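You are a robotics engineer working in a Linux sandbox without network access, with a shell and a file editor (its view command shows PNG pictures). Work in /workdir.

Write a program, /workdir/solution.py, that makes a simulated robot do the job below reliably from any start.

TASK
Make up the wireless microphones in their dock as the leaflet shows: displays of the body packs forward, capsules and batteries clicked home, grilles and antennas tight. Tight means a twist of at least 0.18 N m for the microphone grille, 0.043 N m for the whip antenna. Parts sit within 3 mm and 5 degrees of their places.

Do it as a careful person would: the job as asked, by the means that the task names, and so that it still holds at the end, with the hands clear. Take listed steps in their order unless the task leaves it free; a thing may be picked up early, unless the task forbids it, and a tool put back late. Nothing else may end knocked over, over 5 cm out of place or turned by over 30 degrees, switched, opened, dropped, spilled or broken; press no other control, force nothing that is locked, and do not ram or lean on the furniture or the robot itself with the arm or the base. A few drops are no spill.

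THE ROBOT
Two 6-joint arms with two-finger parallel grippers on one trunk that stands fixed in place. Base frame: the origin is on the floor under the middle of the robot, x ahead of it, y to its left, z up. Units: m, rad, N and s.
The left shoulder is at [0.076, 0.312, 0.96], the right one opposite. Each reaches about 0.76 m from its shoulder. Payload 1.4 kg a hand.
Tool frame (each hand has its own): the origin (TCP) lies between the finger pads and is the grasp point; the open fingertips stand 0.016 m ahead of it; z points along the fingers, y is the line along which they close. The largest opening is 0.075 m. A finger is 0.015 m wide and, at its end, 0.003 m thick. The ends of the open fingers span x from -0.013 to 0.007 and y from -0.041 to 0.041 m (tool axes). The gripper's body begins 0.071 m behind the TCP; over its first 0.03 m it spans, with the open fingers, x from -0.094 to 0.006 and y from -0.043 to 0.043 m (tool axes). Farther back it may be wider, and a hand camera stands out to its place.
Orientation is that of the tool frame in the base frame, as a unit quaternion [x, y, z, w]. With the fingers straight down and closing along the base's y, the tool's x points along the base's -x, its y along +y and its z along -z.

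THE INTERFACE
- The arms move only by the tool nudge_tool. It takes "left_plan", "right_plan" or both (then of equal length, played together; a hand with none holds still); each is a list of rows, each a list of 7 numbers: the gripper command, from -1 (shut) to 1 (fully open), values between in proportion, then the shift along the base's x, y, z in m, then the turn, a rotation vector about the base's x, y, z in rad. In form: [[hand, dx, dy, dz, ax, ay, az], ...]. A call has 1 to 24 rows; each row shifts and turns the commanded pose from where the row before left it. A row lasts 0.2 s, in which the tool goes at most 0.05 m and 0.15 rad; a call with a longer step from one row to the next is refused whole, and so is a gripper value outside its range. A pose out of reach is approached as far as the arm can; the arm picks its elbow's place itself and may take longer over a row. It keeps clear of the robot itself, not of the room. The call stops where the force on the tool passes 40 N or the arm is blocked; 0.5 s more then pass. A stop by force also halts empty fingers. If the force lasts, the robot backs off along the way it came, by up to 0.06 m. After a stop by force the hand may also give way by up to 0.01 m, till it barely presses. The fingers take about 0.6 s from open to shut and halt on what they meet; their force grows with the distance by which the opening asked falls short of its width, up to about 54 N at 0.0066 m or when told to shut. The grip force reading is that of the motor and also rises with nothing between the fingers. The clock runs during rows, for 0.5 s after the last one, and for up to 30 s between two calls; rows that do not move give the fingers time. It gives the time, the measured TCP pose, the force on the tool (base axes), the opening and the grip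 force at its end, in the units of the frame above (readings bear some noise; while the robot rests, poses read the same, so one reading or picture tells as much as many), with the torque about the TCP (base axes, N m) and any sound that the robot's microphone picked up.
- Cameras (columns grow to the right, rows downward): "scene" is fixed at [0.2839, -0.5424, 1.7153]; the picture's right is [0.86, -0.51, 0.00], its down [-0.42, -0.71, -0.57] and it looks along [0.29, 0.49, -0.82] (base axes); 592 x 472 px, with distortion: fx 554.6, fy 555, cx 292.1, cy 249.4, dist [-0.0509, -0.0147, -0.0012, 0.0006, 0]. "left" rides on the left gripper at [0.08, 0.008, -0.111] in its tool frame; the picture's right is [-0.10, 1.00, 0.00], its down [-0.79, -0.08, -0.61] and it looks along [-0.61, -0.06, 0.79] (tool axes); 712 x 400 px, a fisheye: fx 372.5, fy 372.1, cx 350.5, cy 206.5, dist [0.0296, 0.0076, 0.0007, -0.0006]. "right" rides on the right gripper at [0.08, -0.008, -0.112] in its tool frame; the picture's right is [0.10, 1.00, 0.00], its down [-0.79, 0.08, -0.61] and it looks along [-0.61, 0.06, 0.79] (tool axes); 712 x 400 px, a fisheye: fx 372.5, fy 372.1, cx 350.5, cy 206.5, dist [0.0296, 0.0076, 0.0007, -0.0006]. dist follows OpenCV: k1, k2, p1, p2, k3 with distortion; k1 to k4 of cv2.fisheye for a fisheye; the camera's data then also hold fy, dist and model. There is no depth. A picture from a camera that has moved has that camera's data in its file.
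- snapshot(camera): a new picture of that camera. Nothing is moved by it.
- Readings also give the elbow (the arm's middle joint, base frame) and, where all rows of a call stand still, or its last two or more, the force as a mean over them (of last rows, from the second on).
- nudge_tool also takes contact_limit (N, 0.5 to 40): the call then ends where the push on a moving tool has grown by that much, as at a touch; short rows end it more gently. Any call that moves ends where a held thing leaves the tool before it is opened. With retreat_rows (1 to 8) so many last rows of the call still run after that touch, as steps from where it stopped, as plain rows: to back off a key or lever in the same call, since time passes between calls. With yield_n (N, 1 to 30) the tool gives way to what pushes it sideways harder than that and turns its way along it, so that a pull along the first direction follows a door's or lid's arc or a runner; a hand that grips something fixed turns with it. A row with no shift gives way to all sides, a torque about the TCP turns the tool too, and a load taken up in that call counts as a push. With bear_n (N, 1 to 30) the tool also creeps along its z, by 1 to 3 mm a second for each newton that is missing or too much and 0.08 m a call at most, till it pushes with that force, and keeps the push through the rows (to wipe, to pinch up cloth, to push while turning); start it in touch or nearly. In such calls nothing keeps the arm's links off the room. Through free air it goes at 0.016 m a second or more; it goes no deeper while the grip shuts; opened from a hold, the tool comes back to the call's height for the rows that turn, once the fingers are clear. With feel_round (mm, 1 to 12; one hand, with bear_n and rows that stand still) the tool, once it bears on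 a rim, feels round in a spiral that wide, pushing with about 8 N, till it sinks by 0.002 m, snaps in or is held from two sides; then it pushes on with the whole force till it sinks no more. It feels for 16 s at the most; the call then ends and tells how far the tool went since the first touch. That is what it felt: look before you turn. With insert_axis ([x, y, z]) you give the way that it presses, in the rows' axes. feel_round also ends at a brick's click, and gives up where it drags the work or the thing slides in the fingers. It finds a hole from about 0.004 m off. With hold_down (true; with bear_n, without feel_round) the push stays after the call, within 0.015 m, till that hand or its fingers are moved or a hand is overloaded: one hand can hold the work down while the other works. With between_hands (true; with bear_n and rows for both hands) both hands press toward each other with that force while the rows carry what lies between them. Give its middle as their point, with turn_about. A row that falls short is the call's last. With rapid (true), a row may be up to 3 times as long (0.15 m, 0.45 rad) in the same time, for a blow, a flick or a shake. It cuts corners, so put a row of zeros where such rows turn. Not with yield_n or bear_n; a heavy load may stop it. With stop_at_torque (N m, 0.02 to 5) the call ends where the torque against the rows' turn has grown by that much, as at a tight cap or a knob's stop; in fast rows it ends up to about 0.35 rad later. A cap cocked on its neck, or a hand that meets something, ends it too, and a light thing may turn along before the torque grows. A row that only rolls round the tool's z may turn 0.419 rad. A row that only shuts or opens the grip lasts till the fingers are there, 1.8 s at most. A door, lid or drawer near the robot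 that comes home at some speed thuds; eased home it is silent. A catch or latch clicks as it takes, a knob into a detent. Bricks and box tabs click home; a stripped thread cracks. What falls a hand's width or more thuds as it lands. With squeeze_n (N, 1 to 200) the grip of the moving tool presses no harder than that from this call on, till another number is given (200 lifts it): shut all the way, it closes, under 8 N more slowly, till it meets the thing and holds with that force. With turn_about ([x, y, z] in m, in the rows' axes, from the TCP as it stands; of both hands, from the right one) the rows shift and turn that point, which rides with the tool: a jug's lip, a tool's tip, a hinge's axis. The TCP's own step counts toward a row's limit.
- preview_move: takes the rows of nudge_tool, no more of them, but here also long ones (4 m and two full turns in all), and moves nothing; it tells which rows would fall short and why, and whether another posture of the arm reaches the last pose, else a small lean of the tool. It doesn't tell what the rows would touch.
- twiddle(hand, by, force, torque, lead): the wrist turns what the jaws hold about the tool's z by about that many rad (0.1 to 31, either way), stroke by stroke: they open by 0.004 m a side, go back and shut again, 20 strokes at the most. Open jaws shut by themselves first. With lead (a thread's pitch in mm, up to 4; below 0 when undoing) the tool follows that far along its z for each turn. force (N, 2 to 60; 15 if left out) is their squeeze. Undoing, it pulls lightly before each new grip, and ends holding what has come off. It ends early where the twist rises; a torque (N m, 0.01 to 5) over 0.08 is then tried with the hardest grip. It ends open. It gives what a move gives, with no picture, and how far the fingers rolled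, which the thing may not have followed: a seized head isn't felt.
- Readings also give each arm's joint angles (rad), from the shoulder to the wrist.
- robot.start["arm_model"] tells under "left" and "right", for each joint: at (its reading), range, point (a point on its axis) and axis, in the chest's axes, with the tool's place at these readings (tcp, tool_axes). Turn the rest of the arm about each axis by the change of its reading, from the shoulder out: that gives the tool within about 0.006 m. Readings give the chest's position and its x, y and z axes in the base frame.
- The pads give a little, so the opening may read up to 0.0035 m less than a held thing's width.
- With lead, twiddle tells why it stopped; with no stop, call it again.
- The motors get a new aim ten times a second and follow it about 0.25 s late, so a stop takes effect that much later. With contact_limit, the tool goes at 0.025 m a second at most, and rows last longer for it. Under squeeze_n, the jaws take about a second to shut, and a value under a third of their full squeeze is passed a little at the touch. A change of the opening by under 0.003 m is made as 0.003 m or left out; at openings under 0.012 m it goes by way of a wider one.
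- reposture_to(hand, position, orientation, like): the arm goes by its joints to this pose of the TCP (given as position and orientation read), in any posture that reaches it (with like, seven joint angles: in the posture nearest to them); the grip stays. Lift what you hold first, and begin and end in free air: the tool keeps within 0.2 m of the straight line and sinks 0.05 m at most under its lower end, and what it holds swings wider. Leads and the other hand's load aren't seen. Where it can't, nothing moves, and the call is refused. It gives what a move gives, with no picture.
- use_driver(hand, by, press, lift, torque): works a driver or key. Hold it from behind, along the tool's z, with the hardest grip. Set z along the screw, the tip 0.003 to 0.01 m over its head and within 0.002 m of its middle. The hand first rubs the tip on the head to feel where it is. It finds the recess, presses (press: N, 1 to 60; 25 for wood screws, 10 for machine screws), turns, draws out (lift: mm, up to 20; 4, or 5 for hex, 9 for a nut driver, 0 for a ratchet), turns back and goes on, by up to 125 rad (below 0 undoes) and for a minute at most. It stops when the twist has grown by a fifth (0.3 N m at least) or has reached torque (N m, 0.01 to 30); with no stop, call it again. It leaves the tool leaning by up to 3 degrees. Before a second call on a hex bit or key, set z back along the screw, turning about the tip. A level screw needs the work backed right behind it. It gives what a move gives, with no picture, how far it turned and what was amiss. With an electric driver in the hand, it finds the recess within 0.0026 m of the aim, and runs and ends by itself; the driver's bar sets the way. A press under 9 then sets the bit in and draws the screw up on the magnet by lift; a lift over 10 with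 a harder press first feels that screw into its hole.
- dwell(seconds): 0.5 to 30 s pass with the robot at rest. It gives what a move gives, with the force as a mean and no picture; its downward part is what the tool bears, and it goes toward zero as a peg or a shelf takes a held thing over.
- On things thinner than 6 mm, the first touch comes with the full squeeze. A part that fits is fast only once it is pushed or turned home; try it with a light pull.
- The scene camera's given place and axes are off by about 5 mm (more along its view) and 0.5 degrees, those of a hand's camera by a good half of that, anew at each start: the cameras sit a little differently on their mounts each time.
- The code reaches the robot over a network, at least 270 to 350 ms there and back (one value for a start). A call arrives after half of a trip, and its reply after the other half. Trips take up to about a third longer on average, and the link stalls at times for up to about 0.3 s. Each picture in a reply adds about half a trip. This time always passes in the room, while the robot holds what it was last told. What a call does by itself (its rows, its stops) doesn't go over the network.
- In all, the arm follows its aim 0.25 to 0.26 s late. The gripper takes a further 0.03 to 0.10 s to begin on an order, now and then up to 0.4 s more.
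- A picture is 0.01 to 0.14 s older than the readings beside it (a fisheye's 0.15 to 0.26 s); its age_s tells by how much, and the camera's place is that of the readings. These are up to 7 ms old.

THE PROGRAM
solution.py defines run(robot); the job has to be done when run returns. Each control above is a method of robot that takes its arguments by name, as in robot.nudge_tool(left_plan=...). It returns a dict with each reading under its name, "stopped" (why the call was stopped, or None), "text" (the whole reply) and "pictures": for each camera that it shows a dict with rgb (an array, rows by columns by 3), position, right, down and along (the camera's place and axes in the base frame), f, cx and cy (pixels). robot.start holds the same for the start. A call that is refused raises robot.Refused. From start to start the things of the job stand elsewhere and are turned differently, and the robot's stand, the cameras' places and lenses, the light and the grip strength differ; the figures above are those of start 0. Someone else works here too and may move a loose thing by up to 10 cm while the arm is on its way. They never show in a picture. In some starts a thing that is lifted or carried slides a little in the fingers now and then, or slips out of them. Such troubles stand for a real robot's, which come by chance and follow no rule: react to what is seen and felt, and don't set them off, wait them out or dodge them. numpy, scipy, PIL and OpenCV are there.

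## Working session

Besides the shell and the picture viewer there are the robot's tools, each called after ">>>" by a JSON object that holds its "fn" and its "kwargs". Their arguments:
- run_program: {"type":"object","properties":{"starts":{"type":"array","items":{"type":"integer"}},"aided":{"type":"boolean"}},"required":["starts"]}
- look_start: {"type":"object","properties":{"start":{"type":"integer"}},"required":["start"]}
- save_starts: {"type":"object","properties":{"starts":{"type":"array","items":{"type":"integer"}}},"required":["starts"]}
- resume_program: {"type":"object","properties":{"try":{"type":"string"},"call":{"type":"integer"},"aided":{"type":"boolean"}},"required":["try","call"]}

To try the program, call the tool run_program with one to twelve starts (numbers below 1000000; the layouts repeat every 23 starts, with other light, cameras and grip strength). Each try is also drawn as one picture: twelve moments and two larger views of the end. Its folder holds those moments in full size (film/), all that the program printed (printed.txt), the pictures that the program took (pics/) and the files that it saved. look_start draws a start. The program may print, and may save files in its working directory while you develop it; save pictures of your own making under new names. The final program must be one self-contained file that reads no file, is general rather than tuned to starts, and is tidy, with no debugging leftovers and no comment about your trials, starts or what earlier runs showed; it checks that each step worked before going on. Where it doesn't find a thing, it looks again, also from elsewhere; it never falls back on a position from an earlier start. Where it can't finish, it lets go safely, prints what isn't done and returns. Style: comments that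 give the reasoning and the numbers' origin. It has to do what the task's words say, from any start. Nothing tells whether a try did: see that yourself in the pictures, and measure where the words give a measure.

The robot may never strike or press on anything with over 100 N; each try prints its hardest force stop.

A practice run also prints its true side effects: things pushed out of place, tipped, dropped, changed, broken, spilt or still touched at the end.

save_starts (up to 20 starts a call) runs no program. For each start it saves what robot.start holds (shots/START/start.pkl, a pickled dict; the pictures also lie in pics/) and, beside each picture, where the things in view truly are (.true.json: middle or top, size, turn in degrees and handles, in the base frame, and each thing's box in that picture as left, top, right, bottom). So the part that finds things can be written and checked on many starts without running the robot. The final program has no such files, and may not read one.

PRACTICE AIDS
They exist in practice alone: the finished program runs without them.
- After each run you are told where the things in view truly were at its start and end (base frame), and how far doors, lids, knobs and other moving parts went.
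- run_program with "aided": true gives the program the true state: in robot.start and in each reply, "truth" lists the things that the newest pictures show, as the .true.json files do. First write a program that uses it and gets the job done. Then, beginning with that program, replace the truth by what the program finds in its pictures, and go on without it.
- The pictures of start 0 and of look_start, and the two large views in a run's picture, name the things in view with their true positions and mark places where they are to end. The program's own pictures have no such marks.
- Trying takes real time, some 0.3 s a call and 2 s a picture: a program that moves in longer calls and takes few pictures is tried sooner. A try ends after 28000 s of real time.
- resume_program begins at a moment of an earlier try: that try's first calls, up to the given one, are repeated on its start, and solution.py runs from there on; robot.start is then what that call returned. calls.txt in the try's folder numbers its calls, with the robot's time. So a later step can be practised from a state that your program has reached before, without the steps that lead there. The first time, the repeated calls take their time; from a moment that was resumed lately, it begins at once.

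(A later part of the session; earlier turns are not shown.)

```bash
cd /workdir && cat src/g_skills.py
```

```text
# ----------------------------------------------------------------------------
# Seats: where each part belongs, and how it goes in
# ----------------------------------------------------------------------------
class Fit:
    """Heights are in mm above a part's final place: it first meets its seat at `entry`, and goes down to
    `landing` by its own weight or is let go there. `aim` is how exactly it has to be lined up, and `play`
    how far it can shift (mm) and lean (degrees) once it sits."""

    def __init__(self, entry, landing, squeeze, aim, play, **station):
        self.entry, self.landing, self.squeeze, self.aim = entry * MM, landing * MM, squeeze, aim * MM
        self.play, self.station = spread_of(play[0], play[1]), {'gap': RELEASE_GAP, **station}
        self.slide = spread_of((0, 0, max(landing / 2, 2)), 0)  # let go above its place, a part may sink by itself


RING_FIT, PACK_FIT = Fit(20, 0, 15, 0.5, (0.3, 0.3)), Fit(36, 0, 40, 0.5, (0.6, 0.7))
FITS = {
    HANDLE: Fit(36, 0, 40, 0.8, (0.4, 0.4)), RED_RING: RING_FIT, BLUE_RING: RING_FIT,
    CAPSULE: Fit(8, 1.5, 35, 0.5, (0.3, 0.3), pushing=True),
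    GRILLE: Fit(36, 3, 30, 0.5, (0.3, 0.3)),
    BLACK_PACK: PACK_FIT, BEIGE_PACK: PACK_FIT,
    # On its short stud the antenna stands safely only once its thread has caught, so it is turned at once.
    ANTENNA: Fit(6, 1.8, 15, 0.4, (0.15, 0.3), swing=3),
    # The antenna stands 6 mm from the battery's side, so the fingers can only start the battery in its slot.
    BATTERY: Fit(47.5, 35.5, 30, 0.5, (0.3, 0.4), gap=5 * MM),
}


class Seat:
    def __init__(self, world, place_name, shape, below, at=(0, 0, 0)):
        self.world, self.shape, self.below, self.home = world, shape, below, shift(np.multiply(at, MM))
        self.name, self.fit, self.done = '%s %s' % (place_name, shape.name), FITS.get(shape), False
        self.clicked, self.turned = False, 0.0

    @property
    def part(self):
        return next((thing for thing in self.world.things if thing.seat is self), None)

    def at(self, height):
        """The pose of a part so high above its place."""
        return self.below.part.T @ self.home @ shift(0, 0, height)

    def miss(self, thing):
        """How far a part's foot is off the seat's axis, how high it is above its place, and how much it leans."""
        local = inverse(self.at(0)) @ thing.T
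        return np.hypot(*local[:2, 3]), local[2, 3], angle_between(local[:3, 2], UP)

    def station(self, thing, grasps=None):
        fit = self.fit
        return Station(self.world, thing, self.at(fit.landing), fit.entry - fit.landing + 0.02, grasps=grasps, **fit.station)


# ----------------------------------------------------------------------------
# Carrying things
# ----------------------------------------------------------------------------
IN_HAND = spread_of((1.2, 0.4, 1.2), (0.6, 1.5, 0.6))  # the jaws fix y; a part can slide and rock between them
SLIDE_IN_HAND = spread_of((7, 0, 7), (0, 12, 0))
FULL_SQUEEZE = 200
CLEAR_GRAIN = 1.4 * MM  # with larger pixels, a small part's pose is too unsure to plan on


class Hands:
    def __init__(self, world):
        self.world = world

    def travel(self, arm, q):
        """Go to a posture by a clear way."""
        route = self.world.route(arm, q)
        if route is None:
            raise Trouble('no clear way for the %s arm' % arm.side)
        arm.follow(route)

    def park(self, arm):
        if np.abs(arm.goal - arm.home).max() > 0.1:
            self.travel(arm, arm.home)

    def go_and_view(self, arm, points, cost, busy=()):
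        """Bring an arm's camera to where it sees the points. Gives whether it got there."""
        for q in islice(self.world.viewpoints(arm, np.array(points), cost, busy), 3):
            route = self.world.route(arm, q)
            if route:
                try:
                    arm.follow(route)
                    return True
                except Trouble as trouble:
                    print(trouble)
        return False

    def look_down_at(self, point, turn=0):
        """Bring a free hand's camera over a point, from a side chosen by chance. Gives that arm, or None."""
        arms = sorted(self.world.arms, key=lambda arm: np.linalg.norm(BASE[arm.side] - point))
        side = self.world.rng.uniform(0, 2 * np.pi)
        for arm in (arm for arm in arms[::(-1) ** turn] if not arm.load):
            self.park(arm.partner)
            if self.go_and_view(arm, [point], lambda azimuth, elevation, distance: (
                    10 * np.abs(distance - 0.22) + 2 * np.abs(elevation - 55 * DEG) - 0.5 * np.cos(azimuth - side))):
                return arm
        return None

    def tour(self, till_found, scatter=0.0):
        """Look over the table from each arm's overviews, or from postures scattered round them."""
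        world = self.world
        side = np.mean([thing.middle[1] for thing in world.lost] or [0])
        for arm in world.arms[::1 if side >= 0 else -1]:
            self.park(arm.partner)
            for q in OVERVIEWS * MIRROR[arm.side] + scatter * world.rng.uniform(-1, 1, OVERVIEWS.shape):
                if till_found and not world.lost:
                    return
                clear = joint_room(q) > 0.05 and world.room(arm, q[None], arm.width, loaded=True)[0] > 0.025
                if route := clear and world.route(arm, q):
                    arm.follow(route)
                    world.look(arm)

    def take_stock(self):
        """Look with the scene camera, then with the hands' from ever other places, till nothing is missing."""
        world, first = self.world, not self.world.things
        if first:
            world.look()  # the leaflet stands higher than the hands do at first
        for arm in world.arms:
            self.park(arm)
        world.look()
        self.tour(till_found=not first)
        for thing in world.lost:
            thing.fell = True
        for _ in range(8):
            spot = world.blind_spot() if world.lost and world.things else None
            if spot is not None and (arm := self.look_down_at(spot + 0.01 * UP)):
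                world.look(arm)
        self.tour(till_found=True, scatter=0.3)

    def call_witness(self, arm, points, top, bottom):
        """A camera judges distance poorly, so the free hand's looks on from the side while the tool works between
        the poses `top` and `bottom` and backs off. Gives the arms that look."""
        busy = arm.joints(np.array([T @ shift(0, 0, -back) for T in (top, bottom) for back in (0, BACK_OFF)]))
        sight = points[0] - arm.camera.T[:3, 3]
        heading = np.arctan2(sight[1], sight[0])
        came = self.go_and_view(arm.partner, points, lambda azimuth, elevation, distance: (
            10 * distance + 3 * np.cos(azimuth - heading) ** 2 + 2 * np.abs(elevation - 20 * DEG)), busy)
        return [arm.partner, arm] if came else [arm]

    def sees(self, arm, thing):
        """Whether a new picture shows a thing. One in a hand or a seat is followed if it has slid there."""
        length, share = self.world.look(arm).get(thing, (0, 0))
        if not thing.loose and length > 8 and share < 0.65:
            slide = thing.seat.fit.slide if thing.seat else SLIDE_IN_HAND
            share = max(share, self.world.retrace(arm, thing, slide)[1])
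        return length > 8 and share > 0.45

    def inspect(self, thing):
        """Look at a thing from close by, from up to three sides. One that none of them shows counts as lost."""
        for turn in range(3):
            arm = thing in self.world.things and self.look_down_at(thing.middle, turn)
            if arm and self.sees(arm, thing):
                return
        self.lose(thing)
        raise Trouble('the %s is gone from its place' % thing.name)

    def lose(self, thing):
        """A thing has fallen, with all that is on it."""
        for rider in [t for t in self.world.things if t is thing or t.rides_on(thing)]:
            rider.hang_on(None, RESTING)
            rider.seat, rider.fell = None, True
            self.world.forget(rider)

    def confirm(self, arm, thing):
        if not self.sees(arm, thing):
            self.inspect(thing)

    def check_load(self, arm):
        """Make sure that the thing is still in the hand, and see how it lies there now."""
        thing = arm.load
        if arm.width < arm.load_width - 5 * MM:
            self.unload(arm)
            self.lose(thing)
            raise Trouble('the %s slipped out of the %s hand' % (thing.name, arm.side))
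        thing.shake(1.5)
        self.sees(arm, thing)

    def approach(self, arm, thing, grasp, width, spare):
        """Bring the open jaws round a thing, looking again on the way in."""
        world, opening = self.world, min(width + spare, WIDEST)
        if abs(arm.width - opening) > 2 * MM:
            arm.open_to(opening)
        self.travel(arm, arm.joints(thing.T @ grasp @ shift(0, 0, -BACK_OFF)))
        for back, within in ((0.022, 2 * MM), (0, 1 * MM)):
            was = thing.T
            if (not self.sees(arm, thing) and thing.loose) or np.linalg.norm(gap(thing.T, was) / spread_of(25, 25)) > 1:
                thing.grain = np.inf
                raise Trouble('the %s is not where it was thought to be' % thing.name)
            T = thing.T @ grasp @ shift(0, 0, -back)
            path = arm.line(T)
            if joint_room(path).min() < 0.02 or world.room(arm, path, opening, low=True).min() < -1.5 * MM:
                raise Trouble('the %s lies otherwise than planned for' % thing.name)
            arm.go(T, 0.5, within)
        if np.linalg.norm((arm.T - T)[:3, 3]) > 4 * MM:
            raise Trouble('the fingers did not get round the %s' % thing.name)

    def grip(self, arm, thing, width, squeeze):
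        arm.shut(squeeze)
        if not -5 * MM < arm.width - width < 3 * MM:
            arm.open_to(width + RELEASE_GAP)
            raise Trouble('the jaws did not close on the %s' % thing.name)

    def pick(self, arm, thing, start, g):
        """Take a thing from its station in grasp number g, and lift it."""
        grasp, width = start.grasps.T[g], start.grasps.width[g]
        thing.origin = thing.origin @ inverse(thing.T) @ start.pose_for(self.world.arms.index(arm), g)
        self.park(arm.partner)
        self.approach(arm, thing, grasp, width, start.gap)
        self.grip(arm, thing, width, FITS[thing.shape].squeeze)
        # Closing centres the part and turns it square to the pads; the rest stays as it lay.
        miss = gap(inverse(arm.T) @ thing.T @ grasp, np.eye(4)) * [1, 0, 1, 0, 1, 0]
        thing.rest_on(arm, small_move(miss) @ inverse(grasp), IN_HAND, np.zeros(3))
        thing.seat, arm.load, arm.load_width = None, thing, arm.width
        arm.lag.carry(0.6)
        arm.go(shift(0, 0, start.lift) @ arm.T)
        self.check_load(arm)

    def tool_for(self, arm, T):
        """The tool pose that gives the held thing the pose T."""
        return T @ inverse(arm.load.local)

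    def held_grasp(self, arm):
        return Grasps([(inverse(arm.load.local), arm.load_width + MM, 0.0)])

    def carry_to(self, arm, T):
        """Bring the held thing to a pose in the air; if it has slid on the way, allow for that."""
        self.travel(arm, arm.joints(self.tool_for(arm, T)))
        self.check_load(arm)

    def unload(self, arm):
        arm.load = None
        arm.lag.carry(0)

    def back_off(self, arm):
        self.withdraw(arm, arm.T @ shift(0, 0, -BACK_OFF))

    def withdraw(self, arm, T):
        """Go straight toward a pose, as far as the arm reaches."""
        path = arm.line(T, arm.T)
        reachable = np.cumprod(joint_room(path) > 0).sum()
        arm.follow(path[:max(reachable, 1)], speed=0.5)

    def let_go(self, arm, spare):
        self.unload(arm)
        arm.open_to(arm.width + spare + 1.5 * MM)
        self.back_off(arm)
        arm.allow_for_strain()

    def put_down(self, arm, T, drop):
        """Set the held thing on the table; where the fingers would touch first, let it go `drop` above."""
        thing = arm.load
        self.carry_to(arm, shift(0, 0, 0.03) @ T)
        arm.go(self.tool_for(arm, shift(0, 0, drop + 0.006) @ T), within=2 * MM)
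        arm.follow(arm.line(self.tool_for(arm, shift(0, 0, drop - 0.002) @ T)), speed=0.2, free=False)
        thing.rest_on(None, shift(*(thing.T - T)[:2, 3], 0) @ T, RESTING)
        thing.shake(2)
        thing.fell = True
        self.let_go(arm, APPROACH_GAP / 2)
        self.confirm(arm, thing)

    def set_aside(self, arm, wanted=None):
        """Put the held thing down at the wanted pose or, if it lies in the hand unfit for that, wherever it can go."""
        world, thing = self.world, arm.load
        a, grasp = world.arms.index(arm), self.held_grasp(arm)
        tries = [([wanted], drop) for drop in (0, 2, 5) if wanted is not None]
        for poses, drop in tries + [(world.places(thing), drop) for drop in (0, 3, 10, 25)]:
            stops = [Station(world, thing, shift(0, 0, drop * MM) @ T, grasps=grasp) for T in poses]
            for stop in sorted(stops, key=lambda stop: stop.best()[a, 0]):
                if stop.best()[a, 0] < NO and stop.check().best()[a, 0] < NO:
                    return self.put_down(arm, shift(0, 0, -drop * MM) @ stop.pose_for(a, 0), drop * MM)
        raise Trouble('no place to put the %s down' % thing.name)

    def plan(self, thing, seat):
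        """Legs that bring a thing to its seat. Between close neighbours the jaws open less."""
        goal, stops = seat.station(thing), [Station(self.world, thing, T, toll=1.2) for T in self.world.places(thing)]
        lift = FITS[thing.shape].entry + 0.01 if thing.parent and thing.shape is not ANTENNA else 0.03
        for opening in (APPROACH_GAP, RELEASE_GAP):
            legs = plan_legs(Station(self.world, thing, thing.T, lift, opening), goal, stops)
            if legs:
                return legs
        return None

    def fetch(self, things, seat):
        """Get one of the things into a hand that can seat it. Gives that arm and the part's spin on the seat."""
        arms, stop = self.world.arms, None
        for _ in range(12):
            arm = next((arm for arm in arms if arm.load), None)
            if arm:
                if arm.load in things and stop is None:
                    goal = seat.station(arm.load, self.held_grasp(arm)).check()
                    if goal.best()[arms.index(arm), 0] < NO:
                        return arm, inverse(goal.T) @ goal.pose_for(arms.index(arm), 0)
                self.set_aside(arm, stop)
                continue
            thing, legs = next(((t, legs) for t in things for legs in [self.plan(t, seat)] if legs), (things[0], None))
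            if thing.grain > (CLEAR_GRAIN if legs else CLEAR_GRAIN / 2) and thing.loose:
                self.inspect(thing)
                thing.grain = 0
                continue
            if not legs:
                raise Trouble('no grasp brings a %s to its place' % seat.shape.name)
            a, g, start, end = legs[0]
            print('  legs', [(arms[l[0]].side, int(np.rint(TILTS[l[1] % len(TILTS)] / DEG)), int(l[1] // len(TILTS)), round(float(l[2].best()[l[0], l[1]]), 1), round(float(l[3].best()[l[0], l[1]]), 1)) for l in legs])  # DEV
            self.pick(arms[a], thing, start, g)
            things, stop = [thing], end.T if len(legs) > 1 else None
        raise Trouble('the %s took too many grasps' % seat.shape.name)
```

```bash
cd /workdir && cat src/h_fitting.py
```

```text
# ----------------------------------------------------------------------------
# Fitting parts: setting them in, pressing them home, screwing them tight
# ----------------------------------------------------------------------------
HOVER = 6 * MM
# Where to aim, try by try, when a part lands on the rim of its seat: twice at the middle, then round it.
HOPS = [(0, 0)] * 2 + [(radius * MM * np.cos(a), radius * MM * np.sin(a))
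                       for radius, first in ((1.1, 0), (2.0, 30)) for a in (first + np.array([0, 120, 240, 60, 180, 300])) * DEG]


class Fitter(Hands):
    def landing(self, arm, mouth):
        """Turns of turntable, shoulder and elbow that bring the held thing's foot to a point, and how far off
        it would land, sideways and outward, if the shoulder turned alone."""
        foot = arm.load.T[:3, 3]
        J = arm.jacobian_at(foot)[:, :3]
        turns = np.linalg.solve(J, mouth - foot)
        across = J - np.outer(J[:, 1], J[2] / J[2, 1])
        return turns, (np.linalg.norm(across, axis=0) * np.abs(turns))[[0, 2]]

    def line_up(self, arm, mouth, within):
        """Trim single joints till the shoulder alone would set the held thing's foot on a point.

        Each joint that moves adds its own stick and slip, so the last millimetres are left to just one.
        """
        for _ in range(10):
            turns, miss = self.landing(arm, mouth)
            if miss.max() < within:
                return True
            foot = arm.load.T[:3, 3]
            rise, change = arm.jacobian_at(foot)[2], np.zeros(6)
            change[[0, 2]] = turns[[0, 2]] * (miss > within)
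            height = foot[2] - mouth[2] + rise @ change
            if not 3 * MM < height < 10 * MM:
                change[1] = (HOVER - height) / rise[1]
            arm.trim(change)
        return False

    def relax(self, arm):
        """Stop pushing, and stay."""
        arm.follow([arm.q], free=False)
        arm.allow_for_strain()

    def insert(self, arm, seat, spin):
        """Set the held thing into its seat and lower it to its landing. Gives the arms that look on."""
        world, thing, fit = self.world, arm.load, seat.fit

        def tool(height):
            return self.tool_for(arm, seat.at(height) @ spin)

        self.carry_to(arm, seat.at(fit.entry + 0.02) @ spin)
        eyes = self.call_witness(arm, place(seat.at(fit.entry), [(0, 0, 0), (0, 0, 0.008)]), tool(fit.entry), tool(fit.landing))
        if len(eyes) > 1:
            world.look(arm.partner)
        for hop in HOPS:
            arm.go(tool(fit.entry + HOVER), 0.3, 2 * MM, thing.local[:3, 3])
            for _ in range(3):
                for eye in eyes:
                    world.look(eye)
                mouth = place(seat.at(fit.entry - MM), (*hop, 0))
                was = self.landing(arm, mouth)[1].max()
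                if self.line_up(arm, mouth, fit.aim) and was < 4 * fit.aim:
                    break
            print('   hop', np.array(hop) * 1e3, 'lined up', gap(thing.T, seat.at(fit.entry) @ spin) * 1e3, tr(world, thing))  # DEV
            for _ in range(3):
                turns = self.landing(arm, seat.at(fit.entry - 0.005)[:3, 3])[0]
                arm.trim(np.eye(6)[1] * turns[1])
                if seat.miss(thing)[1] < fit.entry - 0.003:
                    break
            print('   set in', gap(thing.T, seat.at(fit.entry) @ spin) * 1e3, tr(world, thing))  # DEV
            # A part that slips off under a push sends the hand diving, so only one that is well in gets pushed.
            for force, depth in ((0, 0.0025), (2, 0.008), (5, 0.008)):
                height = seat.miss(thing)[1]
                if fit.landing + 1.5 * MM < height < fit.entry - depth:
                    arm.follow(arm.line(tool(fit.landing - 1.5 * MM), arm.T), speed=0.25, free=False,
                               push=(-force * UP, seat.at(height)[:3, 3]))
                    print('   lowered', force, gap(thing.T, seat.at(fit.landing) @ spin) * 1e3, tr(world, thing))  # DEV
            if seat.miss(thing)[1] < fit.landing + 3 * MM:
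                self.relax(arm)
                thing.shake(1)
                seat.below.part.shake(1)
                for eye in eyes:
                    world.look(eye)
                aside, height, _ = seat.miss(thing)
                print('   seen', gap(thing.T, seat.at(fit.landing) @ spin) * 1e3, tr(world, thing, seat.below.part))  # DEV
                if aside < 2.5 * MM and abs(height - fit.landing) < min(3 * MM, 0.5 * (fit.entry - fit.landing)):
                    return eyes
            arm.follow(arm.line(shift(0, 0, fit.entry + HOVER - seat.miss(thing)[1]) @ arm.T, arm.T), speed=0.3)
            arm.allow_for_strain()
            self.check_load(arm)
        raise Trouble('the %s did not go in' % seat.name)

    def leave_in(self, arm, seat, spin, height):
        """Let go of a part that stands in its seat at about that height."""
        thing = arm.load
        thing.seat = seat
        thing.rest_on(seat.below.part, seat.home @ shift(0, 0, height) @ spin, seat.fit.play, seat.home[:3, 3])
        thing.loosen(0.3 * seat.fit.slide)
        self.let_go(arm, seat.fit.station['gap'])
        self.confirm(arm, thing)

    def press(self, arm, tool, point):
        """Bear straight down with a point of the tool from the pose `tool`, ever harder, till a click is heard."""
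        top = place(tool, point)

        def height():
            return place(arm.T, point)[2]

        def bear(forces, z):
            T = shift(0, 0, z - top[2]) @ tool
            arm.follow([arm.joints(T)] * len(forces), speed=0.25, free=False, rest=2,
                       push=[(-force * UP, place(T, point)) for force in forces])

        force, most = 0.0, min(28, hardest_push(arm.side, arm.q, point))
        for _ in range(30):
            was = height()
            bear([force], was - 4 * MM)
            print('   press %.1f' % force, (place(arm.T, point) - top) * 1e3, arm.force, arm.heard)  # DEV
            slid = np.linalg.norm((place(arm.T, point) - top)[:2]) > 9 * MM
            stalled = was - height() < 1.5 * MM
            if self.clicked(arm) or slid or (stalled and force == most):
                break
            force = min(force + 2 * stalled, most)
        bear(np.linspace(force, 0, 4)[1:], height() + 0.3 * MM * force)
        arm.allow_for_strain()
        return self.clicked(arm)

    def clicked(self, arm):
        return 'snap' in arm.heard or 'click' in arm.heard

    def press_with_fingertips(self, seat):
        world, thing = self.world, seat.part
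        station = Station(world, thing, seat.at(0), seat.miss(thing)[1] + 0.02, 0, PRESSES[thing.shape], pushing=True).check()
        if station.cost.min() == NO:
            raise Trouble('no hand can press the %s' % seat.name)
        a, v, g = np.unravel_index(station.cost.argmin(), station.cost.shape)
        arm, above = world.arms[a], inverse(station.T) @ station.poses[v] @ station.grasps.T[g]
        print('   press with', arm.side, 'tilt %.0f' % (TILTS[g % len(TILTS)] / DEG), 'cost %.1f' % station.cost.min())  # DEV
        self.park(arm.partner)
        arm.shut(10)

        def tool(lift):
            # When the catch gives, the tips slip back toward the arm, so they start beyond the middle.
            T = seat.at(seat.miss(thing)[1] + lift) @ above
            return shift(2.5 * MM * unit(T[:3, 2] * [1, 1, 0])) @ T

        self.travel(arm, arm.joints(tool(0.015) @ shift(0, 0, -0.03)))
        self.sees(arm, thing)
        top = place(thing.T, [(0, 0, thing.shape.size[2])])
        for eye in self.call_witness(arm, top, tool(0.003), tool(-seat.miss(thing)[1]))[:-1]:
            world.look(eye)
        arm.go(tool(0.003), within=1.5 * MM, point=FINGER_EDGE)
        for eye in world.arms:
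            world.look(eye)
        arm.go(tool(0.002), within=1 * MM, point=FINGER_EDGE)
        arm.heard = ''
        clicked = self.press(arm, tool(-PRESS_HOVER), FINGER_EDGE)
        sunk = place(inverse(seat.at(thing.shape.size[2])) @ arm.T, FINGER_EDGE)[2]
        thing.origin = shift(0, 0, (0 if clicked else max(sunk, 0)) - seat.miss(thing)[1]) @ thing.origin
        thing.loosen(spread_of((0, 0, 2), 0))
        arm.go(shift(0, 0, 0.012) @ arm.T)
        self.back_off(arm)
        arm.allow_for_strain()
        arm.open_to(0.05)
        self.confirm(arm, thing)
        return clicked


class Strokes:
    """A hand that stands round an upright part and turns it clockwise, a swing at a time."""

    def __init__(self, hands, arm, thing, swing):
        self.hands, self.arm, self.thing = hands, arm, thing
        _, g, self.low, self.high, self.door = swing
        self.grasp, self.width = TURNING[thing.shape].T[g], TURNING[thing.shape].width[g]
        self.heading, self.turned = self.door, 0.0
        print('   strokes', arm.side, 'tilt %.0f' % (TILTS[g % len(TILTS)] / DEG), 'cost %.1f' % swing[0], np.array(swing[2:]) / DEG)  # DEV
        hands.approach(arm, thing, rot_z(self.door) @ self.grasp, self.width, SWING_GAP)
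        # A look from each end of the swing teaches the estimate this arm's errors there.
        for end in (self.low, self.high):
            self.axis = thing.T
            self.swing_to(end)
            hands.sees(arm, thing)
        self.axis = thing.T

    def swing_to(self, heading, **options):
        headings = np.linspace(self.heading, heading, int(abs(heading - self.heading) / (6 * DEG)) + 2)[1:]
        self.heading = heading
        self.arm.follow(self.arm.joints(self.axis @ rot_z(headings) @ self.grasp), **options)

    def stroke(self, squeeze):
        """Gives the twist that each arm reads at the stroke's end. The squeeze limits it: the pads slip first."""
        arm = self.arm
        self.swing_to(self.high)
        self.hands.grip(arm, self.thing, self.width, squeeze)
        self.swing_to(self.low, speed=0.8, free=False, rest=2)
        twists = arm.torque[2], -arm.partner.torque[2]
        print('   stroke sq %.0f' % squeeze, 'twist %.2f %.2f' % twists, 'miss', gap(arm.T, arm.tool(arm.goal))[:3] * 1e3, tr(self.hands.world, self.thing, self.thing.parent))  # DEV
        self.turned += self.high - self.low
        arm.open_to(self.width + SWING_GAP)
        return twists

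    def leave(self):
        self.swing_to(self.door)
        self.hands.back_off(self.arm)
```

```bash
cd /workdir && cat src/i_job.py
```

```text
# ----------------------------------------------------------------------------
# The job
# ----------------------------------------------------------------------------
TURN = 2 * np.pi
ATTEMPTS = 6


class Job(Fitter):
    def __init__(self, robot):
        super().__init__(World(robot))
        world = self.world
        self.dock = Seat(world, 'the', DOCK, None)
        channels = ('CH1', 'CH2', 'CH3', 'CH4')
        # The seats in the leaflet's order. Their places are measured from parts that sit home.
        handles = [Seat(world, name, HANDLE, self.dock, (*xy, 10)) for name, xy in zip(channels, SOCKETS)]
        packs = [Seat(world, name, shape, self.dock, (x, y + 0.5, 10))
                 for name, shape, (x, y) in zip(channels[2:], (BLACK_PACK, BEIGE_PACK), POCKETS)]

        def pair(shapes, below, at):
            return [Seat(world, seat.name[:3], shape, seat, at) for shape, seat in zip(shapes, below)]

        self.seats = ([self.dock] + handles + pair((RED_RING, BLUE_RING), handles, (0, 0, 135))
                      + pair([CAPSULE] * 2, handles, (0, 0, 155.5)) + pair([GRILLE] * 2, handles, (0, 0, 147))
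                      + packs + pair([ANTENNA] * 2, packs, (22, 0, 82.5)) + pair([BATTERY] * 2, packs, (-8.8, 0, 33.6)))
        self.missing = set()  # what a whole search has not found

    def loose(self, seat):
        return [thing for thing in self.world.all(seat.shape) if thing.seat is None]

    def mount(self, seat):
        """Bring a loose part to its seat and leave it there. A capsule is clicked home while still held."""
        loose = sorted(self.loose(seat), key=lambda t: np.linalg.norm(t.middle - seat.at(0)[:3, 3]))
        arm, spin = self.fetch(loose, seat)
        arm.heard, thing, height = '', arm.load, seat.fit.landing
        self.insert(arm, seat, spin)
        if seat.shape is CAPSULE:
            seat.clicked = self.clicked(arm) or self.press(arm, self.tool_for(arm, seat.at(height) @ spin), thing.local[:3, 3])
            height = 0
        elif seat.shape is ANTENNA:
            self.park(arm.partner)
            spins = spin @ rot_z(-np.arange(5, 31, 5) * DEG)
            arm.follow(arm.joints(self.tool_for(arm, seat.at(height - MM) @ spins)), speed=0.6, free=False)
            spin = spins[-1]
        self.leave_in(arm, seat, spin, height)

    def lone_strokes(self, thing):
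        swings = [Swings(self.world, arm, thing.T, TURNING[thing.shape]).widest() for arm in self.world.arms]
        a = np.argmin([swing[0] for swing in swings])
        if swings[a][0] == NO:
            raise Trouble('no hand can turn the %s' % thing.name)
        self.park(self.world.arms[a].partner)
        return Strokes(self, self.world.arms[a], thing, swings[a])

    def sink(self, seat):
        """A part that has been screwed down is at its final height."""
        seat.part.origin = shift(0, 0, -seat.miss(seat.part)[1]) @ seat.part.origin
        seat.part.loosen(spread_of((0, 0, 1), 0))

    def screw_antenna(self, seat):
        """The pocket holds the pack. The thread is three turns long; then the pads slip, the later the harder they grip."""
        strokes = self.lone_strokes(seat.part)
        friction = []
        while seat.turned + strokes.turned < 2.6 * TURN or len(friction) < 2:
            friction.append(strokes.stroke(6)[0])
        tight = 0
        while tight < 2 and strokes.turned < 6 * TURN:
            # The arm's own friction reads as 0.05 N m or so; a twist counts that stands well clear of it.
            tight += strokes.stroke(30)[0] - min(np.median(friction), 0.08) > 2 * 0.043
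        seat.turned += strokes.turned
        strokes.leave()
        self.sink(seat)
        self.confirm(strokes.arm, seat.part)
        if tight < 2:
            raise Trouble('the %s did not come tight' % seat.name)

    def screw_grille(self, seat):
        """One hand runs the grille down its three turns. Then the handle spins along, so the other has to hold it."""
        world, grille, handle = self.world, seat.part, seat.below.part
        if seat.turned < 3.4 * TURN:
            strokes = self.lone_strokes(grille)
            while seat.turned + strokes.turned < 3.4 * TURN:
                strokes.stroke(10)
            seat.turned += strokes.turned
            strokes.leave()
            self.sink(seat)
            self.confirm(strokes.arm, grille)
        plan = plan_pair(world, handle, grille, handle.T, world.arms)
        print('   pair cost %.1f' % plan[0])  # DEV
        if plan[0] == NO:
            return self.tighten_in_air(seat)
        _, holder, hold, swing = plan
        self.park(holder.partner)
        self.approach(holder, handle, hold, HOLDING.width[0], SWING_GAP)
        self.grip(holder, handle, HOLDING.width[0], FULL_SQUEEZE)
        tight = self.tighten(holder, grille, swing)
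        self.let_go(holder, SWING_GAP)
        if not tight:
            raise Trouble('the %s did not come tight' % seat.name)

    def tighten(self, holder, grille, swing):
        """The holding arm stands still, so its wrist reads the twist to about 0.04 N m."""
        grille.parent.shake(1)
        strokes = Strokes(self, holder.partner, grille, swing)
        squeeze, twist, idle = 24, 0, -holder.torque[2]
        while twist < 0.3 and strokes.turned < 3 * TURN:
            twist = strokes.stroke(squeeze)[1] - idle
            if twist > 0.1:
                squeeze = min(1.3 * squeeze, 54)
        strokes.leave()
        self.park(holder.partner)
        return twist >= 0.3

    def tighten_in_air(self, seat):
        """Only one arm reaches the socket: it lifts the microphone toward the other, and puts it back after."""
        world, grille, socket, handle = self.world, seat.part, seat.below, seat.below.part
        start = Station(world, handle, handle.T, socket.fit.entry + 0.02, SWING_GAP, HOLDING).check()
        flatness = 20 * place(HOLDING.T, (-0.09, 0, -0.07))[:, 0, 2]
        if start.cost.min() == NO:
            raise Trouble('no hand can hold the %s' % socket.name)
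        a, g = np.unravel_index((start.best() + flatness).argmin(), start.best().shape)
        holder = world.arms[a]
        self.pick(holder, handle, start, g)
        holder.shut(FULL_SQUEEZE)
        places = [shift(x, y, handle.T[2, 3] + 0.03) for x in (0.4, 0.5, 0.6) for y in (-0.1, 0, 0.1)]
        plans = [plan_pair(world, handle, grille, T, [holder], self.held_grasp(holder)) for T in places]
        k = np.argmin([plan[0] for plan in plans])
        print('   air', [round(float(plan[0]), 1) for plan in plans])  # DEV
        tight = False
        if plans[k][0] < NO:
            _, _, hold, (cost, g, *headings) = plans[k]
            self.carry_to(holder, places[k] @ hold @ handle.local)
            # The swing's headings were counted from the handle before it was turned.
            spin = hold @ handle.local
            turned = np.arctan2(spin[1, 0], spin[0, 0])
            tight = self.tighten(holder, grille, (cost, g, *(np.array(headings) - turned)))
        self.put_back(holder, socket)
        if not tight:
            raise Trouble('the %s did not come tight' % seat.name)

    def put_back(self, arm, seat):
        self.check_load(arm)
        a, goal = self.world.arms.index(arm), seat.station(arm.load, self.held_grasp(arm)).check()
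        if goal.best()[a, 0] == NO:
            raise Trouble('the %s cannot go back as it is held' % seat.name)
        spin = inverse(goal.T) @ goal.pose_for(a, 0)
        self.insert(arm, seat, spin)
        self.leave_in(arm, seat, spin, 0)

    def complete(self, seat):
        if not (seat.part or self.loose(seat)) or (seat.below and not seat.below.part):
            raise Trouble('it is nowhere to be seen')
        if seat is self.dock:
            self.world.all(DOCK)[0].seat = seat
            return
        if seat.part is None:
            seat.clicked, seat.turned = False, 0.0
            self.mount(seat)
        if seat.shape in PRESSES and not seat.clicked:
            seat.clicked = self.press_with_fingertips(seat)
            if not seat.clicked:
                raise Trouble('the %s did not click' % seat.name)
        elif seat.shape is GRILLE:
            self.screw_grille(seat)
        elif seat.shape is ANTENNA:
            self.screw_antenna(seat)
        aside, height, lean = seat.miss(seat.part)
        print('   result', np.array([aside / MM, height / MM, lean / DEG]), vs_truth(self.world, seat.part))  # DEV
        if np.hypot(aside, height) > 3 * MM or lean > 5 * DEG:
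            seat.part.seat = None
            raise Trouble('the %s does not sit in its place' % seat.name)

    def clear_hands(self, put_down=False):
        """After trouble: lift what is held, let go of what is only gripped, and bring both arms home."""
        world = self.world
        for arm in world.arms * 3:
            try:
                if arm.load:
                    self.check_load(arm)
                    if world.room(arm, arm.q[None], arm.width, loaded=True)[0] < 3 * MM:
                        self.withdraw(arm, shift(0, 0, 0.045) @ arm.T)
                    if put_down:
                        self.set_aside(arm)
                elif arm.grip == -1:
                    arm.open_to(arm.width + RELEASE_GAP + 1.5 * MM)
                self.park(arm)
            except Trouble as trouble:
                print(trouble)

    def attend_to(self, seat):
        """Make a few attempts at a seat. What has gone astray might stand in the way, so it is sought first."""
        world = self.world
        for _ in range(ATTEMPTS):
            print('== %s  t=%.0f' % (seat.name, self.world.robot.t))  # DEV
            try:
                if set(world.lost) - self.missing or not (seat.part or self.loose(seat)):
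                    self.take_stock()
                    self.missing = set(world.lost)
                self.complete(seat)
                seat.done = True
                checkpoint(self.world.robot, self)  # DEV
                return
            except Trouble as trouble:
                print('%s: %s' % (seat.name, trouble))
                self.clear_hands()
        self.clear_hands(put_down=True)

    def ready_for(self, seat):
        """Nothing goes over a part that isn't in place yet."""
        earlier = self.seats[:self.seats.index(seat)]
        return all(other.done for other in earlier if other is seat.below or (seat.shape is GRILLE and other.below is seat.below))

    def review(self):
        """Look once more at each part that shows. What is gone from its place has to be done again."""
        for seat in self.seats[1:]:
            try:
                if seat.done and seat.part and seat.shape in (GRILLE, ANTENNA, BATTERY):
                    self.inspect(seat.part)
            except Trouble as trouble:
                print(trouble)
            seat.done = seat.done and seat.part is not None

    def work(self):
        for _ in range(2):
            for seat in self.seats:
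                if not seat.done and self.ready_for(seat):
                    self.attend_to(seat)
            self.review()
            if all(seat.done for seat in self.seats):
                break
        self.clear_hands(put_down=True)
        for seat in self.seats:
            if not seat.done:
                print('not done:', seat.name)
```

```bash
cd /workdir && cat src/e_sight.py
```

```text
# ----------------------------------------------------------------------------
# What lies where, as seen
# ----------------------------------------------------------------------------
# The robot's shelf, column and mast, measured in the scene pictures.
TRUNK = Shape('trunk', [brick((-80, 160), (-470, 470), (850, 900), HAND_COLOUR), tube(90, 0, 860, HAND_COLOUR),
                        tube(35, 900, 1500, HAND_COLOUR, at=(-20, 0))])
# The leaflet is an A3 card that leans back by 28 degrees over a flat foot; its face looks along -y.
PAPER = (200, 197, 188)
LEAFLET = Shape('leaflet', [Solid([(x, y + back, z) for x in (-210, 210) for y, z in ((0, 0), (140, 263)) for back in (0, 2)],
                                  PAPER, tapered=True), brick((-210, 210), (0, 193), (0, 1), PAPER)], mottled=True)
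LARGE = [LEAFLET, DOCK, HOLDER]
STOCK = LARGE + [RED_RING, BLUE_RING, BLACK_PACK, BEIGE_PACK] + 2 * [HANDLE, CAPSULE, GRILLE, ANTENNA, BATTERY]

RESTING = spread_of((1.0, 1.0, 0.05), (0.05, 0.05, 1.0))  # on the table: free only to slide and turn
REACH, CELL = 0.76, 0.01
CELLS = np.stack(np.meshgrid(np.arange(0, 1.2, CELL), np.arange(-1, 1, CELL), TABLE_Z), -1)[:, :, 0]


def reach_to(points):
    """How far points are, in plan, from the nearer arm's turntable."""
    return np.hypot(points[..., 0] - BASE['left'][0], np.abs(points[..., 1]) - BASE['left'][1])


class Thing(Frame):
    def __init__(self, estimate, shape):
        super().__init__(estimate, None, np.eye(4), RESTING, shape)
        self.name, self.seat = shape.name, None
        self.freedom, self.pivot = RESTING, None
        self.grain = np.inf  # of the last picture in which its colours were matched
        self.fell = False

    def rest_on(self, parent, local, freedom, pivot=None):
        """Set the pose, with the spread by which the thing can move there."""
        self.freedom, self.pivot = freedom, pivot
        self.put(parent, local, freedom, pivot)

    def shake(self, share):
        self.loosen(share * self.freedom, self.pivot)

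    def rides_on(self, frame):
        return self.parent is frame or (isinstance(self.parent, Thing) and self.parent.rides_on(frame))

    @property
    def loose(self):
        return self.parent is None or self.parent.shape is HOLDER

    @property
    def middle(self):
        return place(self.T, self.shape.centre)


class Sight:
    def __init__(self, robot):
        self.robot, self.estimate, self.rng = robot, Estimate(), np.random.default_rng(0)
        self.arms = [Arm(robot, side, self.estimate) for side in BASE]
        self.arms[0].partner, self.arms[1].partner = self.arms[::-1]
        self.fingers = {arm: [Frame(self.estimate, arm, np.eye(4), spread_of(0.2, 0.1), f) for f in FINGERS]
                        for arm in self.arms}
        self.scene = Frame(self.estimate, None, camera_pose(robot.start['pictures']['scene']), spread_of(6, 0.5))
        self.things, self.lost = [], [Thing(self.estimate, shape) for shape in STOCK]
        # Cells of the table that were seen with nothing on them: ever, and in the present search.
        self.bare, self.searched = np.zeros((2,) + CELLS.shape[:2], bool)

    def all(self, shape):
        return [thing for thing in self.things if thing.shape is shape]

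    def forget(self, thing):
        self.things.remove(thing)
        self.lost.append(thing)
        self.searched[:] = False

    def in_view(self, view, thing):
        corners = thing.shape.centre + thing.shape.size / 2 * np.array([[0, 0, 0], *np.eye(3), *-np.eye(3)])
        return view.shows(view.project(place(thing.T, corners))).any()

    def look(self, arm=None):
        """Take a picture with an arm's camera, else the scene camera, and bring all that is known up to date.

        Gives (edge length, share found) for each thing in view.
        """
        name, camera = (arm.side, arm.camera) if arm else ('scene', self.scene)
        picture = self.robot.snapshot(camera=name)['pictures'][name]
        if arm:
            arm.set_read(camera_pose(picture) @ inverse(arm.mount))  # the same reading with more digits
            for frame, sign in zip(self.fingers[arm], (-1, 1)):
                frame.put(arm, shift(0, sign * arm.width / 2, 0), spread_of((0.2, 0.6, 0.2), 0.1))
        view = self.view = View(picture, camera.T)
        canvas, things = Canvas(view), [thing for thing in self.things if self.in_view(view, thing)]
        for thing in things:
            thing.shake(0.12)
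        if not self.register(canvas, camera, things):
            return {}
        seen = self.fit(view, camera, things + self.fingers.get(arm, []))
        self.chart(canvas)
        # Edges only polish a pose. Colours tell where a thing has gone, or which way round it lies,
        # so they are asked again when its edges fit poorly or it shows far larger than before.
        doubted = [t for t in things if t.loose and seen[t][0] > 5
                   and (seen[t][1] < 0.6 or view.grain(t.middle) < 0.85 * t.grain)]
        if (doubted or self.lost) and self.bare.sum() > 100:
            seen.update(self.fit(view, camera, self.find(canvas, camera, doubted, seen)))
        return {thing: seen[thing] for thing in self.things if thing in seen}

    def pin(self, view, camera, thing, pixel, noise):
        """Take it that a thing's middle is seen at this pixel."""
        view.T = camera.T
        H = view.rates(thing.middle[None])[0] @ (thing.rates() - camera.rates())
        self.estimate.observe(H, H @ self.estimate.x + pixel - view.project(thing.middle), [noise] * 2)
        view.T = camera.T

    def register(self, canvas, camera, things):
        """Where the picture may be off by more than edges can bridge, first bring the things onto their colours.

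        Such errors are mostly the camera's, so they shift all things together in a few ways. These are searched.
        Gives whether the picture can be used: one that shows only scraps of what is known would fit anywhere.
        """
        view, seeing = canvas.view, camera.rates()
        things = [t for t in things if not t.rides_on(camera.parent or camera) and view.shows(view.project(t.middle))]
        if not things:
            return True
        values, vectors = np.linalg.eigh(self.estimate.cov)
        twists = [(t.rates() - seeing) @ vectors * np.sqrt(np.maximum(values, 0)) for t in things]
        middles = np.array([t.middle for t in things])
        ways, sizes, modes = np.linalg.svd(np.vstack(view.rates(middles) @ twists), full_matrices=False)
        doubt = np.median(np.linalg.norm((ways * sizes).reshape(len(things), -1), axis=1))  # pixels
        if doubt < 7:
            return True
        self.hide_robot(canvas, camera)
        dabs = [[a[0] for a in canvas.dabs(t.shape, t.T[None], 60)[:3]] + [swatches(t.shape)[3][:60]] for t in things]
        points, area, distance, tints = map(np.concatenate, zip(*dabs))
        pixels, owner = view.project(points), np.repeat(np.arange(len(things)), 60)
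        shifts = view.rates(points) @ (twists @ modes[:6].T)[owner]
        area *= render(view.eye, unit(points - view.eye), [(t.shape, t.T) for t in things])[2] == owner
        # Small things pin a picture as well as large ones do.
        area /= np.sqrt(np.bincount(owner, area) + 50)[owner]
        mottled = np.array([t.shape.mottled for t in things])[owner]
        tries, best = self.rng.normal(size=(1500, shifts.shape[2])), None
        for step in (0.5, 0.3, 0.15, 0.08, 0.04):
            at, in_picture = canvas.under(pixels + np.einsum('ndk,tk->tnd', shifts, tries))
            shown = area * in_picture * (distance < canvas.depth[at])
            gains = shown * canvas.gain(at, misfit(canvas.tints[at], tints), mottled)
            order = np.argsort(0.5 * np.sum(tries ** 2, 1) - gains.sum(1))
            best, gains, shown = tries[order[0]], gains[order[0]], shown[order[0]]
            tries = np.vstack([best, np.repeat(tries[order[:20]], 25, 0) + step * self.rng.normal(size=(500, len(best)))])
        matched = np.bincount(owner, gains) > 0.3 * np.bincount(owner, area) + 0.1
        print('   register %.0f of %.0f, %d of %d, doubt %.0f' % (gains.sum(), shown.sum(), matched.sum(), len(things), doubt))  # DEV
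        if gains.sum() < max(0.4 * shown.sum(), 1.6 * doubt):
            return doubt < 14
        pixels = view.project(middles) + (ways[:, :6] * sizes[:6] @ best).reshape(-1, 2)
        for k in np.nonzero(matched)[0]:
            self.pin(view, camera, things[k], pixels[k], 3 + 0.1 * things[k].shape.radius / view.grain(middles[k]))
        return True

    def screens(self, view, frames):
        """All the other bodies that may hide these frames."""
        screens = [(t.shape, t.T) for t in self.things if t not in frames and self.in_view(view, t)] + [(TRUNK, np.eye(4))]
        for arm in self.arms:
            screens += arm.bodies()[:1] if self.fingers[arm][0] in frames else arm.bodies()
        return screens

    def fit(self, view, camera, frames):
        """Fit the estimate to the picture's edges.

        A thing that fits poorly may have been nudged or caught on a wrong edge, so it gets a second try with
        more play. Whatever still isn't where it should be is left out, and the rest fitted again.
        """
        estimate, seen, retried = self.estimate, {}, False
        start, screens = estimate.x.copy(), self.screens(view, frames)
        while frames:
            cov, length, agreed = fit_edges(view, camera, frames, screens)
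            seen.update(zip(frames, zip(length, agreed)))
            poor = [f for f in frames if isinstance(f, Thing) and seen[f][0] > 15 and seen[f][1] < 0.6]
            wrong = [f for f in frames if seen[f][0] > 0 and seen[f][1] < 0.45]
            if not wrong and (retried or not poor):
                estimate.cov = cov
                break
            estimate.x = start.copy()
            if poor and not retried:
                for thing in poor:
                    thing.shake(2.5)
            else:
                screens += [(f.shape, f.T) for f in wrong]
                frames = [f for f in frames if f not in wrong]
            retried = True
        view.T = camera.T
        return seen

    def chart(self, canvas):
        """Note the cells of the table that show its colour."""
        at, in_picture = canvas.under(canvas.view.project(CELLS))
        green = (in_picture & (canvas.table[at] < 4)).astype(np.uint8)
        self.searched |= cv2.morphologyEx(green, cv2.MORPH_OPEN, np.ones((3, 3))) > 0
        self.bare |= self.searched

    def hide_robot(self, canvas, camera):
        if canvas.depth.min() > 0:
            for arm in self.arms:
                own = arm.camera is camera
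                hand = [canvas.covered(*body)[0] for body in arm.bodies()]
                links = [canvas.within(centre, radius + 0.01) for centre, radius in zip(*arm.balls(arm.q))]
                canvas.blank(np.concatenate(hand + links[9 * own:]), 8)
            canvas.blank(canvas.covered(TRUNK, np.eye(4))[0], 6)

    def guesses(self, canvas, thing, outline):
        """Likely poses of a thing, as (odds, pose, parent). One that isn't lost is sought only round its place."""
        shape, near = thing.shape, np.inf if thing in self.lost else thing.shape.radius

        def allowed(xy):
            reached = reach_to(xy) < REACH + 2 * shape.radius
            return reached & inside(outline, xy, -0.05) & (np.linalg.norm(xy - thing.middle[:2], axis=1) < near)

        # Antennas come in their holder, and only batteries come on any of their faces.
        rests = RESTS.get(shape, [UPRIGHT]) + FALLS.get(shape, []) * (thing.fell or shape is BATTERY)
        guesses = [(1.0 if rest is rests[0] else 0.8, T, None) for rest in rests if thing.fell or shape is not ANTENNA
                   for T in canvas.search(shape, rest, allowed, self.rng)]
        for holder in self.all(HOLDER) if shape is ANTENNA else []:
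            holes = holder.T @ ANTENNA_HOLES
            guesses += [(1.5, T, holder) for T in holes[allowed(holes[:, :2, 3])]]
        return guesses

    def offers(self, canvas, thing, guesses):
        """The guesses that the colours bear out, with their evidence."""
        shape, offers = thing.shape, []
        ratings = canvas.rate(shape, np.reshape([T for _, T, _ in guesses], (-1, 4, 4)))
        for (odds, T, parent), rating in zip(guesses, map(Rating._make, zip(*ratings))):
            # Much of the tall leaflet stands against the floor, where nothing can be told.
            if (rating.shown > (0.25 if shape is LEAFLET else 0.5) and rating.match > (0.45 if shape.mottled else 0.6)
                    and rating.evidence > max(0.2 * rating.size, 10)):
                offers.append((odds * rating.evidence, odds, T, parent))
        return sorted(offers, key=lambda offer: -offer[0])

    def polish(self, canvas, thing, offers):
        """Of these offers, turned and slid, the one whose edges and colours agree best: (pose, parent) or None."""
        shape, screens, trials = thing.shape, self.screens(canvas.view, [thing]), []

        def attempt(odds, T, parent):
            play = spread_of(0.4, 0.7) if parent else RESTING * 4 + np.array([1, 1, 0, 0, 0, 0]) * 0.02 * shape.radius
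            T, _, agreed = fit_alone(canvas.view, shape, T, play, screens)
            trials.append((odds * agreed * canvas.rate(shape, T[None]).evidence[0], odds, T, parent, agreed))

        for _, odds, T, parent in offers:
            middle = place(T, shape.centre)
            upright = shape in ROUND and T[2, 2] ** 2 > 0.9
            for angle in [0] if upright else [0, np.pi] + [k * np.pi + a for k in (0, 1) for a in (-0.4, 0.4)] * (shape not in ROUND):
                attempt(odds, shift(middle) @ rot_z(angle) @ shift(-middle) @ T, parent)
        # Long edges agree however far a thing is slid along them.
        _, odds, T, parent, _ = max(trials, key=lambda trial: trial[0])
        if shape in (DOCK, HOLDER, HANDLE):
            for step in (-0.3, -0.17, -0.08, 0.08, 0.17, 0.3):
                attempt(odds, shift(step * shape.radius * unit(T[:3, shape.size.argmax()] * [1, 1, 0])) @ T, parent)
        return next(((T, parent) for _, _, T, parent, agreed in sorted(trials, key=lambda trial: -trial[0])
                     if agreed > 0.55 and canvas.stands_free(shape, T) > 0.7), None)

    def retrace(self, arm, thing, play):
        """Seek, in the last picture, a thing that has slid in its seat or in the hand by more than edges can bridge.

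        `play` is the spread of such a slide. Gives the thing's (edge length, share found) afterwards.
        """
        view, shape, parent = self.view, thing.shape, thing.parent
        about = shift(place(thing.local, shape.centre) if thing.pivot is None else thing.pivot)
        poses = np.array([parent.T @ about @ small_move(d) @ inverse(about) @ thing.local
                          for d in play * self.rng.uniform(-2, 2, (600, 6))])
        canvas, screens, trials = Canvas(view), self.screens(view, [thing]), []
        for body in screens:
            at, depth = canvas.covered(*body)
            canvas.depth.flat[at] = depth
        evidence, pixels = canvas.rate(shape, poses, 150).evidence, view.project(place(poses, shape.skin[::10]))
        while len(trials) < 10 and evidence.max() > -np.inf:
            best = evidence.argmax()
            trials.append(fit_alone(view, shape, poses[best], spread_of(1.0, 1.0), screens))
            evidence[np.abs(pixels - pixels[best]).max((1, 2)) < 6] = -np.inf
        T, length, agreed = max(trials, key=lambda trial: trial[2] * np.sqrt(trial[1]))
        if length < 8 or agreed < 0.6:
            return length, 0.0
        thing.rest_on(parent, inverse(parent.T) @ T, thing.freedom, thing.pivot)
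        thing.loosen(0.2 * play, thing.pivot)
        return self.fit(view, arm.camera, [t for t in self.things if self.in_view(view, t)] + self.fingers[arm])[thing]

    def find(self, canvas, camera, doubted, seen):
        """Look for lost and doubted things. Gives those that got a new pose.

        The thing with most evidence goes first and takes its pixels from the others.
        """
        view, outline, found = canvas.view, CELLS[self.bare][:, :2], []
        self.hide_robot(canvas, camera)
        canvas.keep_to(outline)
        for thing in self.things:
            if thing not in doubted:
                canvas.paint(thing.shape, thing.T)
        for thing in list(doubted):
            rating = canvas.rate(thing.shape, thing.T[None])
            if rating.shown < 0.5:
                doubted.remove(thing)
                canvas.paint(thing.shape, thing.T)
            elif rating.bare > 0.5 or (rating.shown > 0.8 and seen[thing][1] < 0.4):
                doubted.remove(thing)
                self.forget(thing)
        for large in (True, False):
            sought = {t: self.guesses(canvas, t, outline) for t in doubted + self.lost if (t.shape in LARGE) == large}
            while sought := {t: guesses for t, guesses in sought.items() if guesses}:
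                offers = {t: self.offers(canvas, t, guesses) for t, guesses in sought.items()}
                thing = max(offers, key=lambda t: offers[t][0][0] if offers[t] else 0)
                if not offers[thing]:
                    break
                best = [offer for offer in offers[thing][:3] if offer[0] > 0.7 * offers[thing][0][0]]
                result = self.polish(canvas, thing, best)
                if result is None:
                    sought[thing] = [guess for guess in sought[thing] if not any(guess[1] is offer[2] for offer in best)]
                    continue
                if not (thing in doubted and seen[thing][1] > 0.6
                        and same_pose(thing.shape, result[0], thing.T, MM + 2 * view.grain(thing.middle))):
                    self.settle(view, camera, thing, *result)
                    found.append(thing)
                thing.grain = view.grain(thing.middle)
                canvas.paint(thing.shape, thing.T)
                del sought[thing]
        return found

    def settle(self, view, camera, thing, T, parent):
        if thing in self.lost:
            self.lost.remove(thing)
            self.things.append(thing)
        if parent:
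            thing.rest_on(parent, inverse(parent.T) @ T, spread_of(0.4, 0.7), np.zeros(3))
        else:
            thing.rest_on(None, T, RESTING)
            thing.loosen(spread_of((200, 200, 0), (0, 0, 3)))
            self.pin(view, camera, thing, view.project(thing.middle), 1.5)
```

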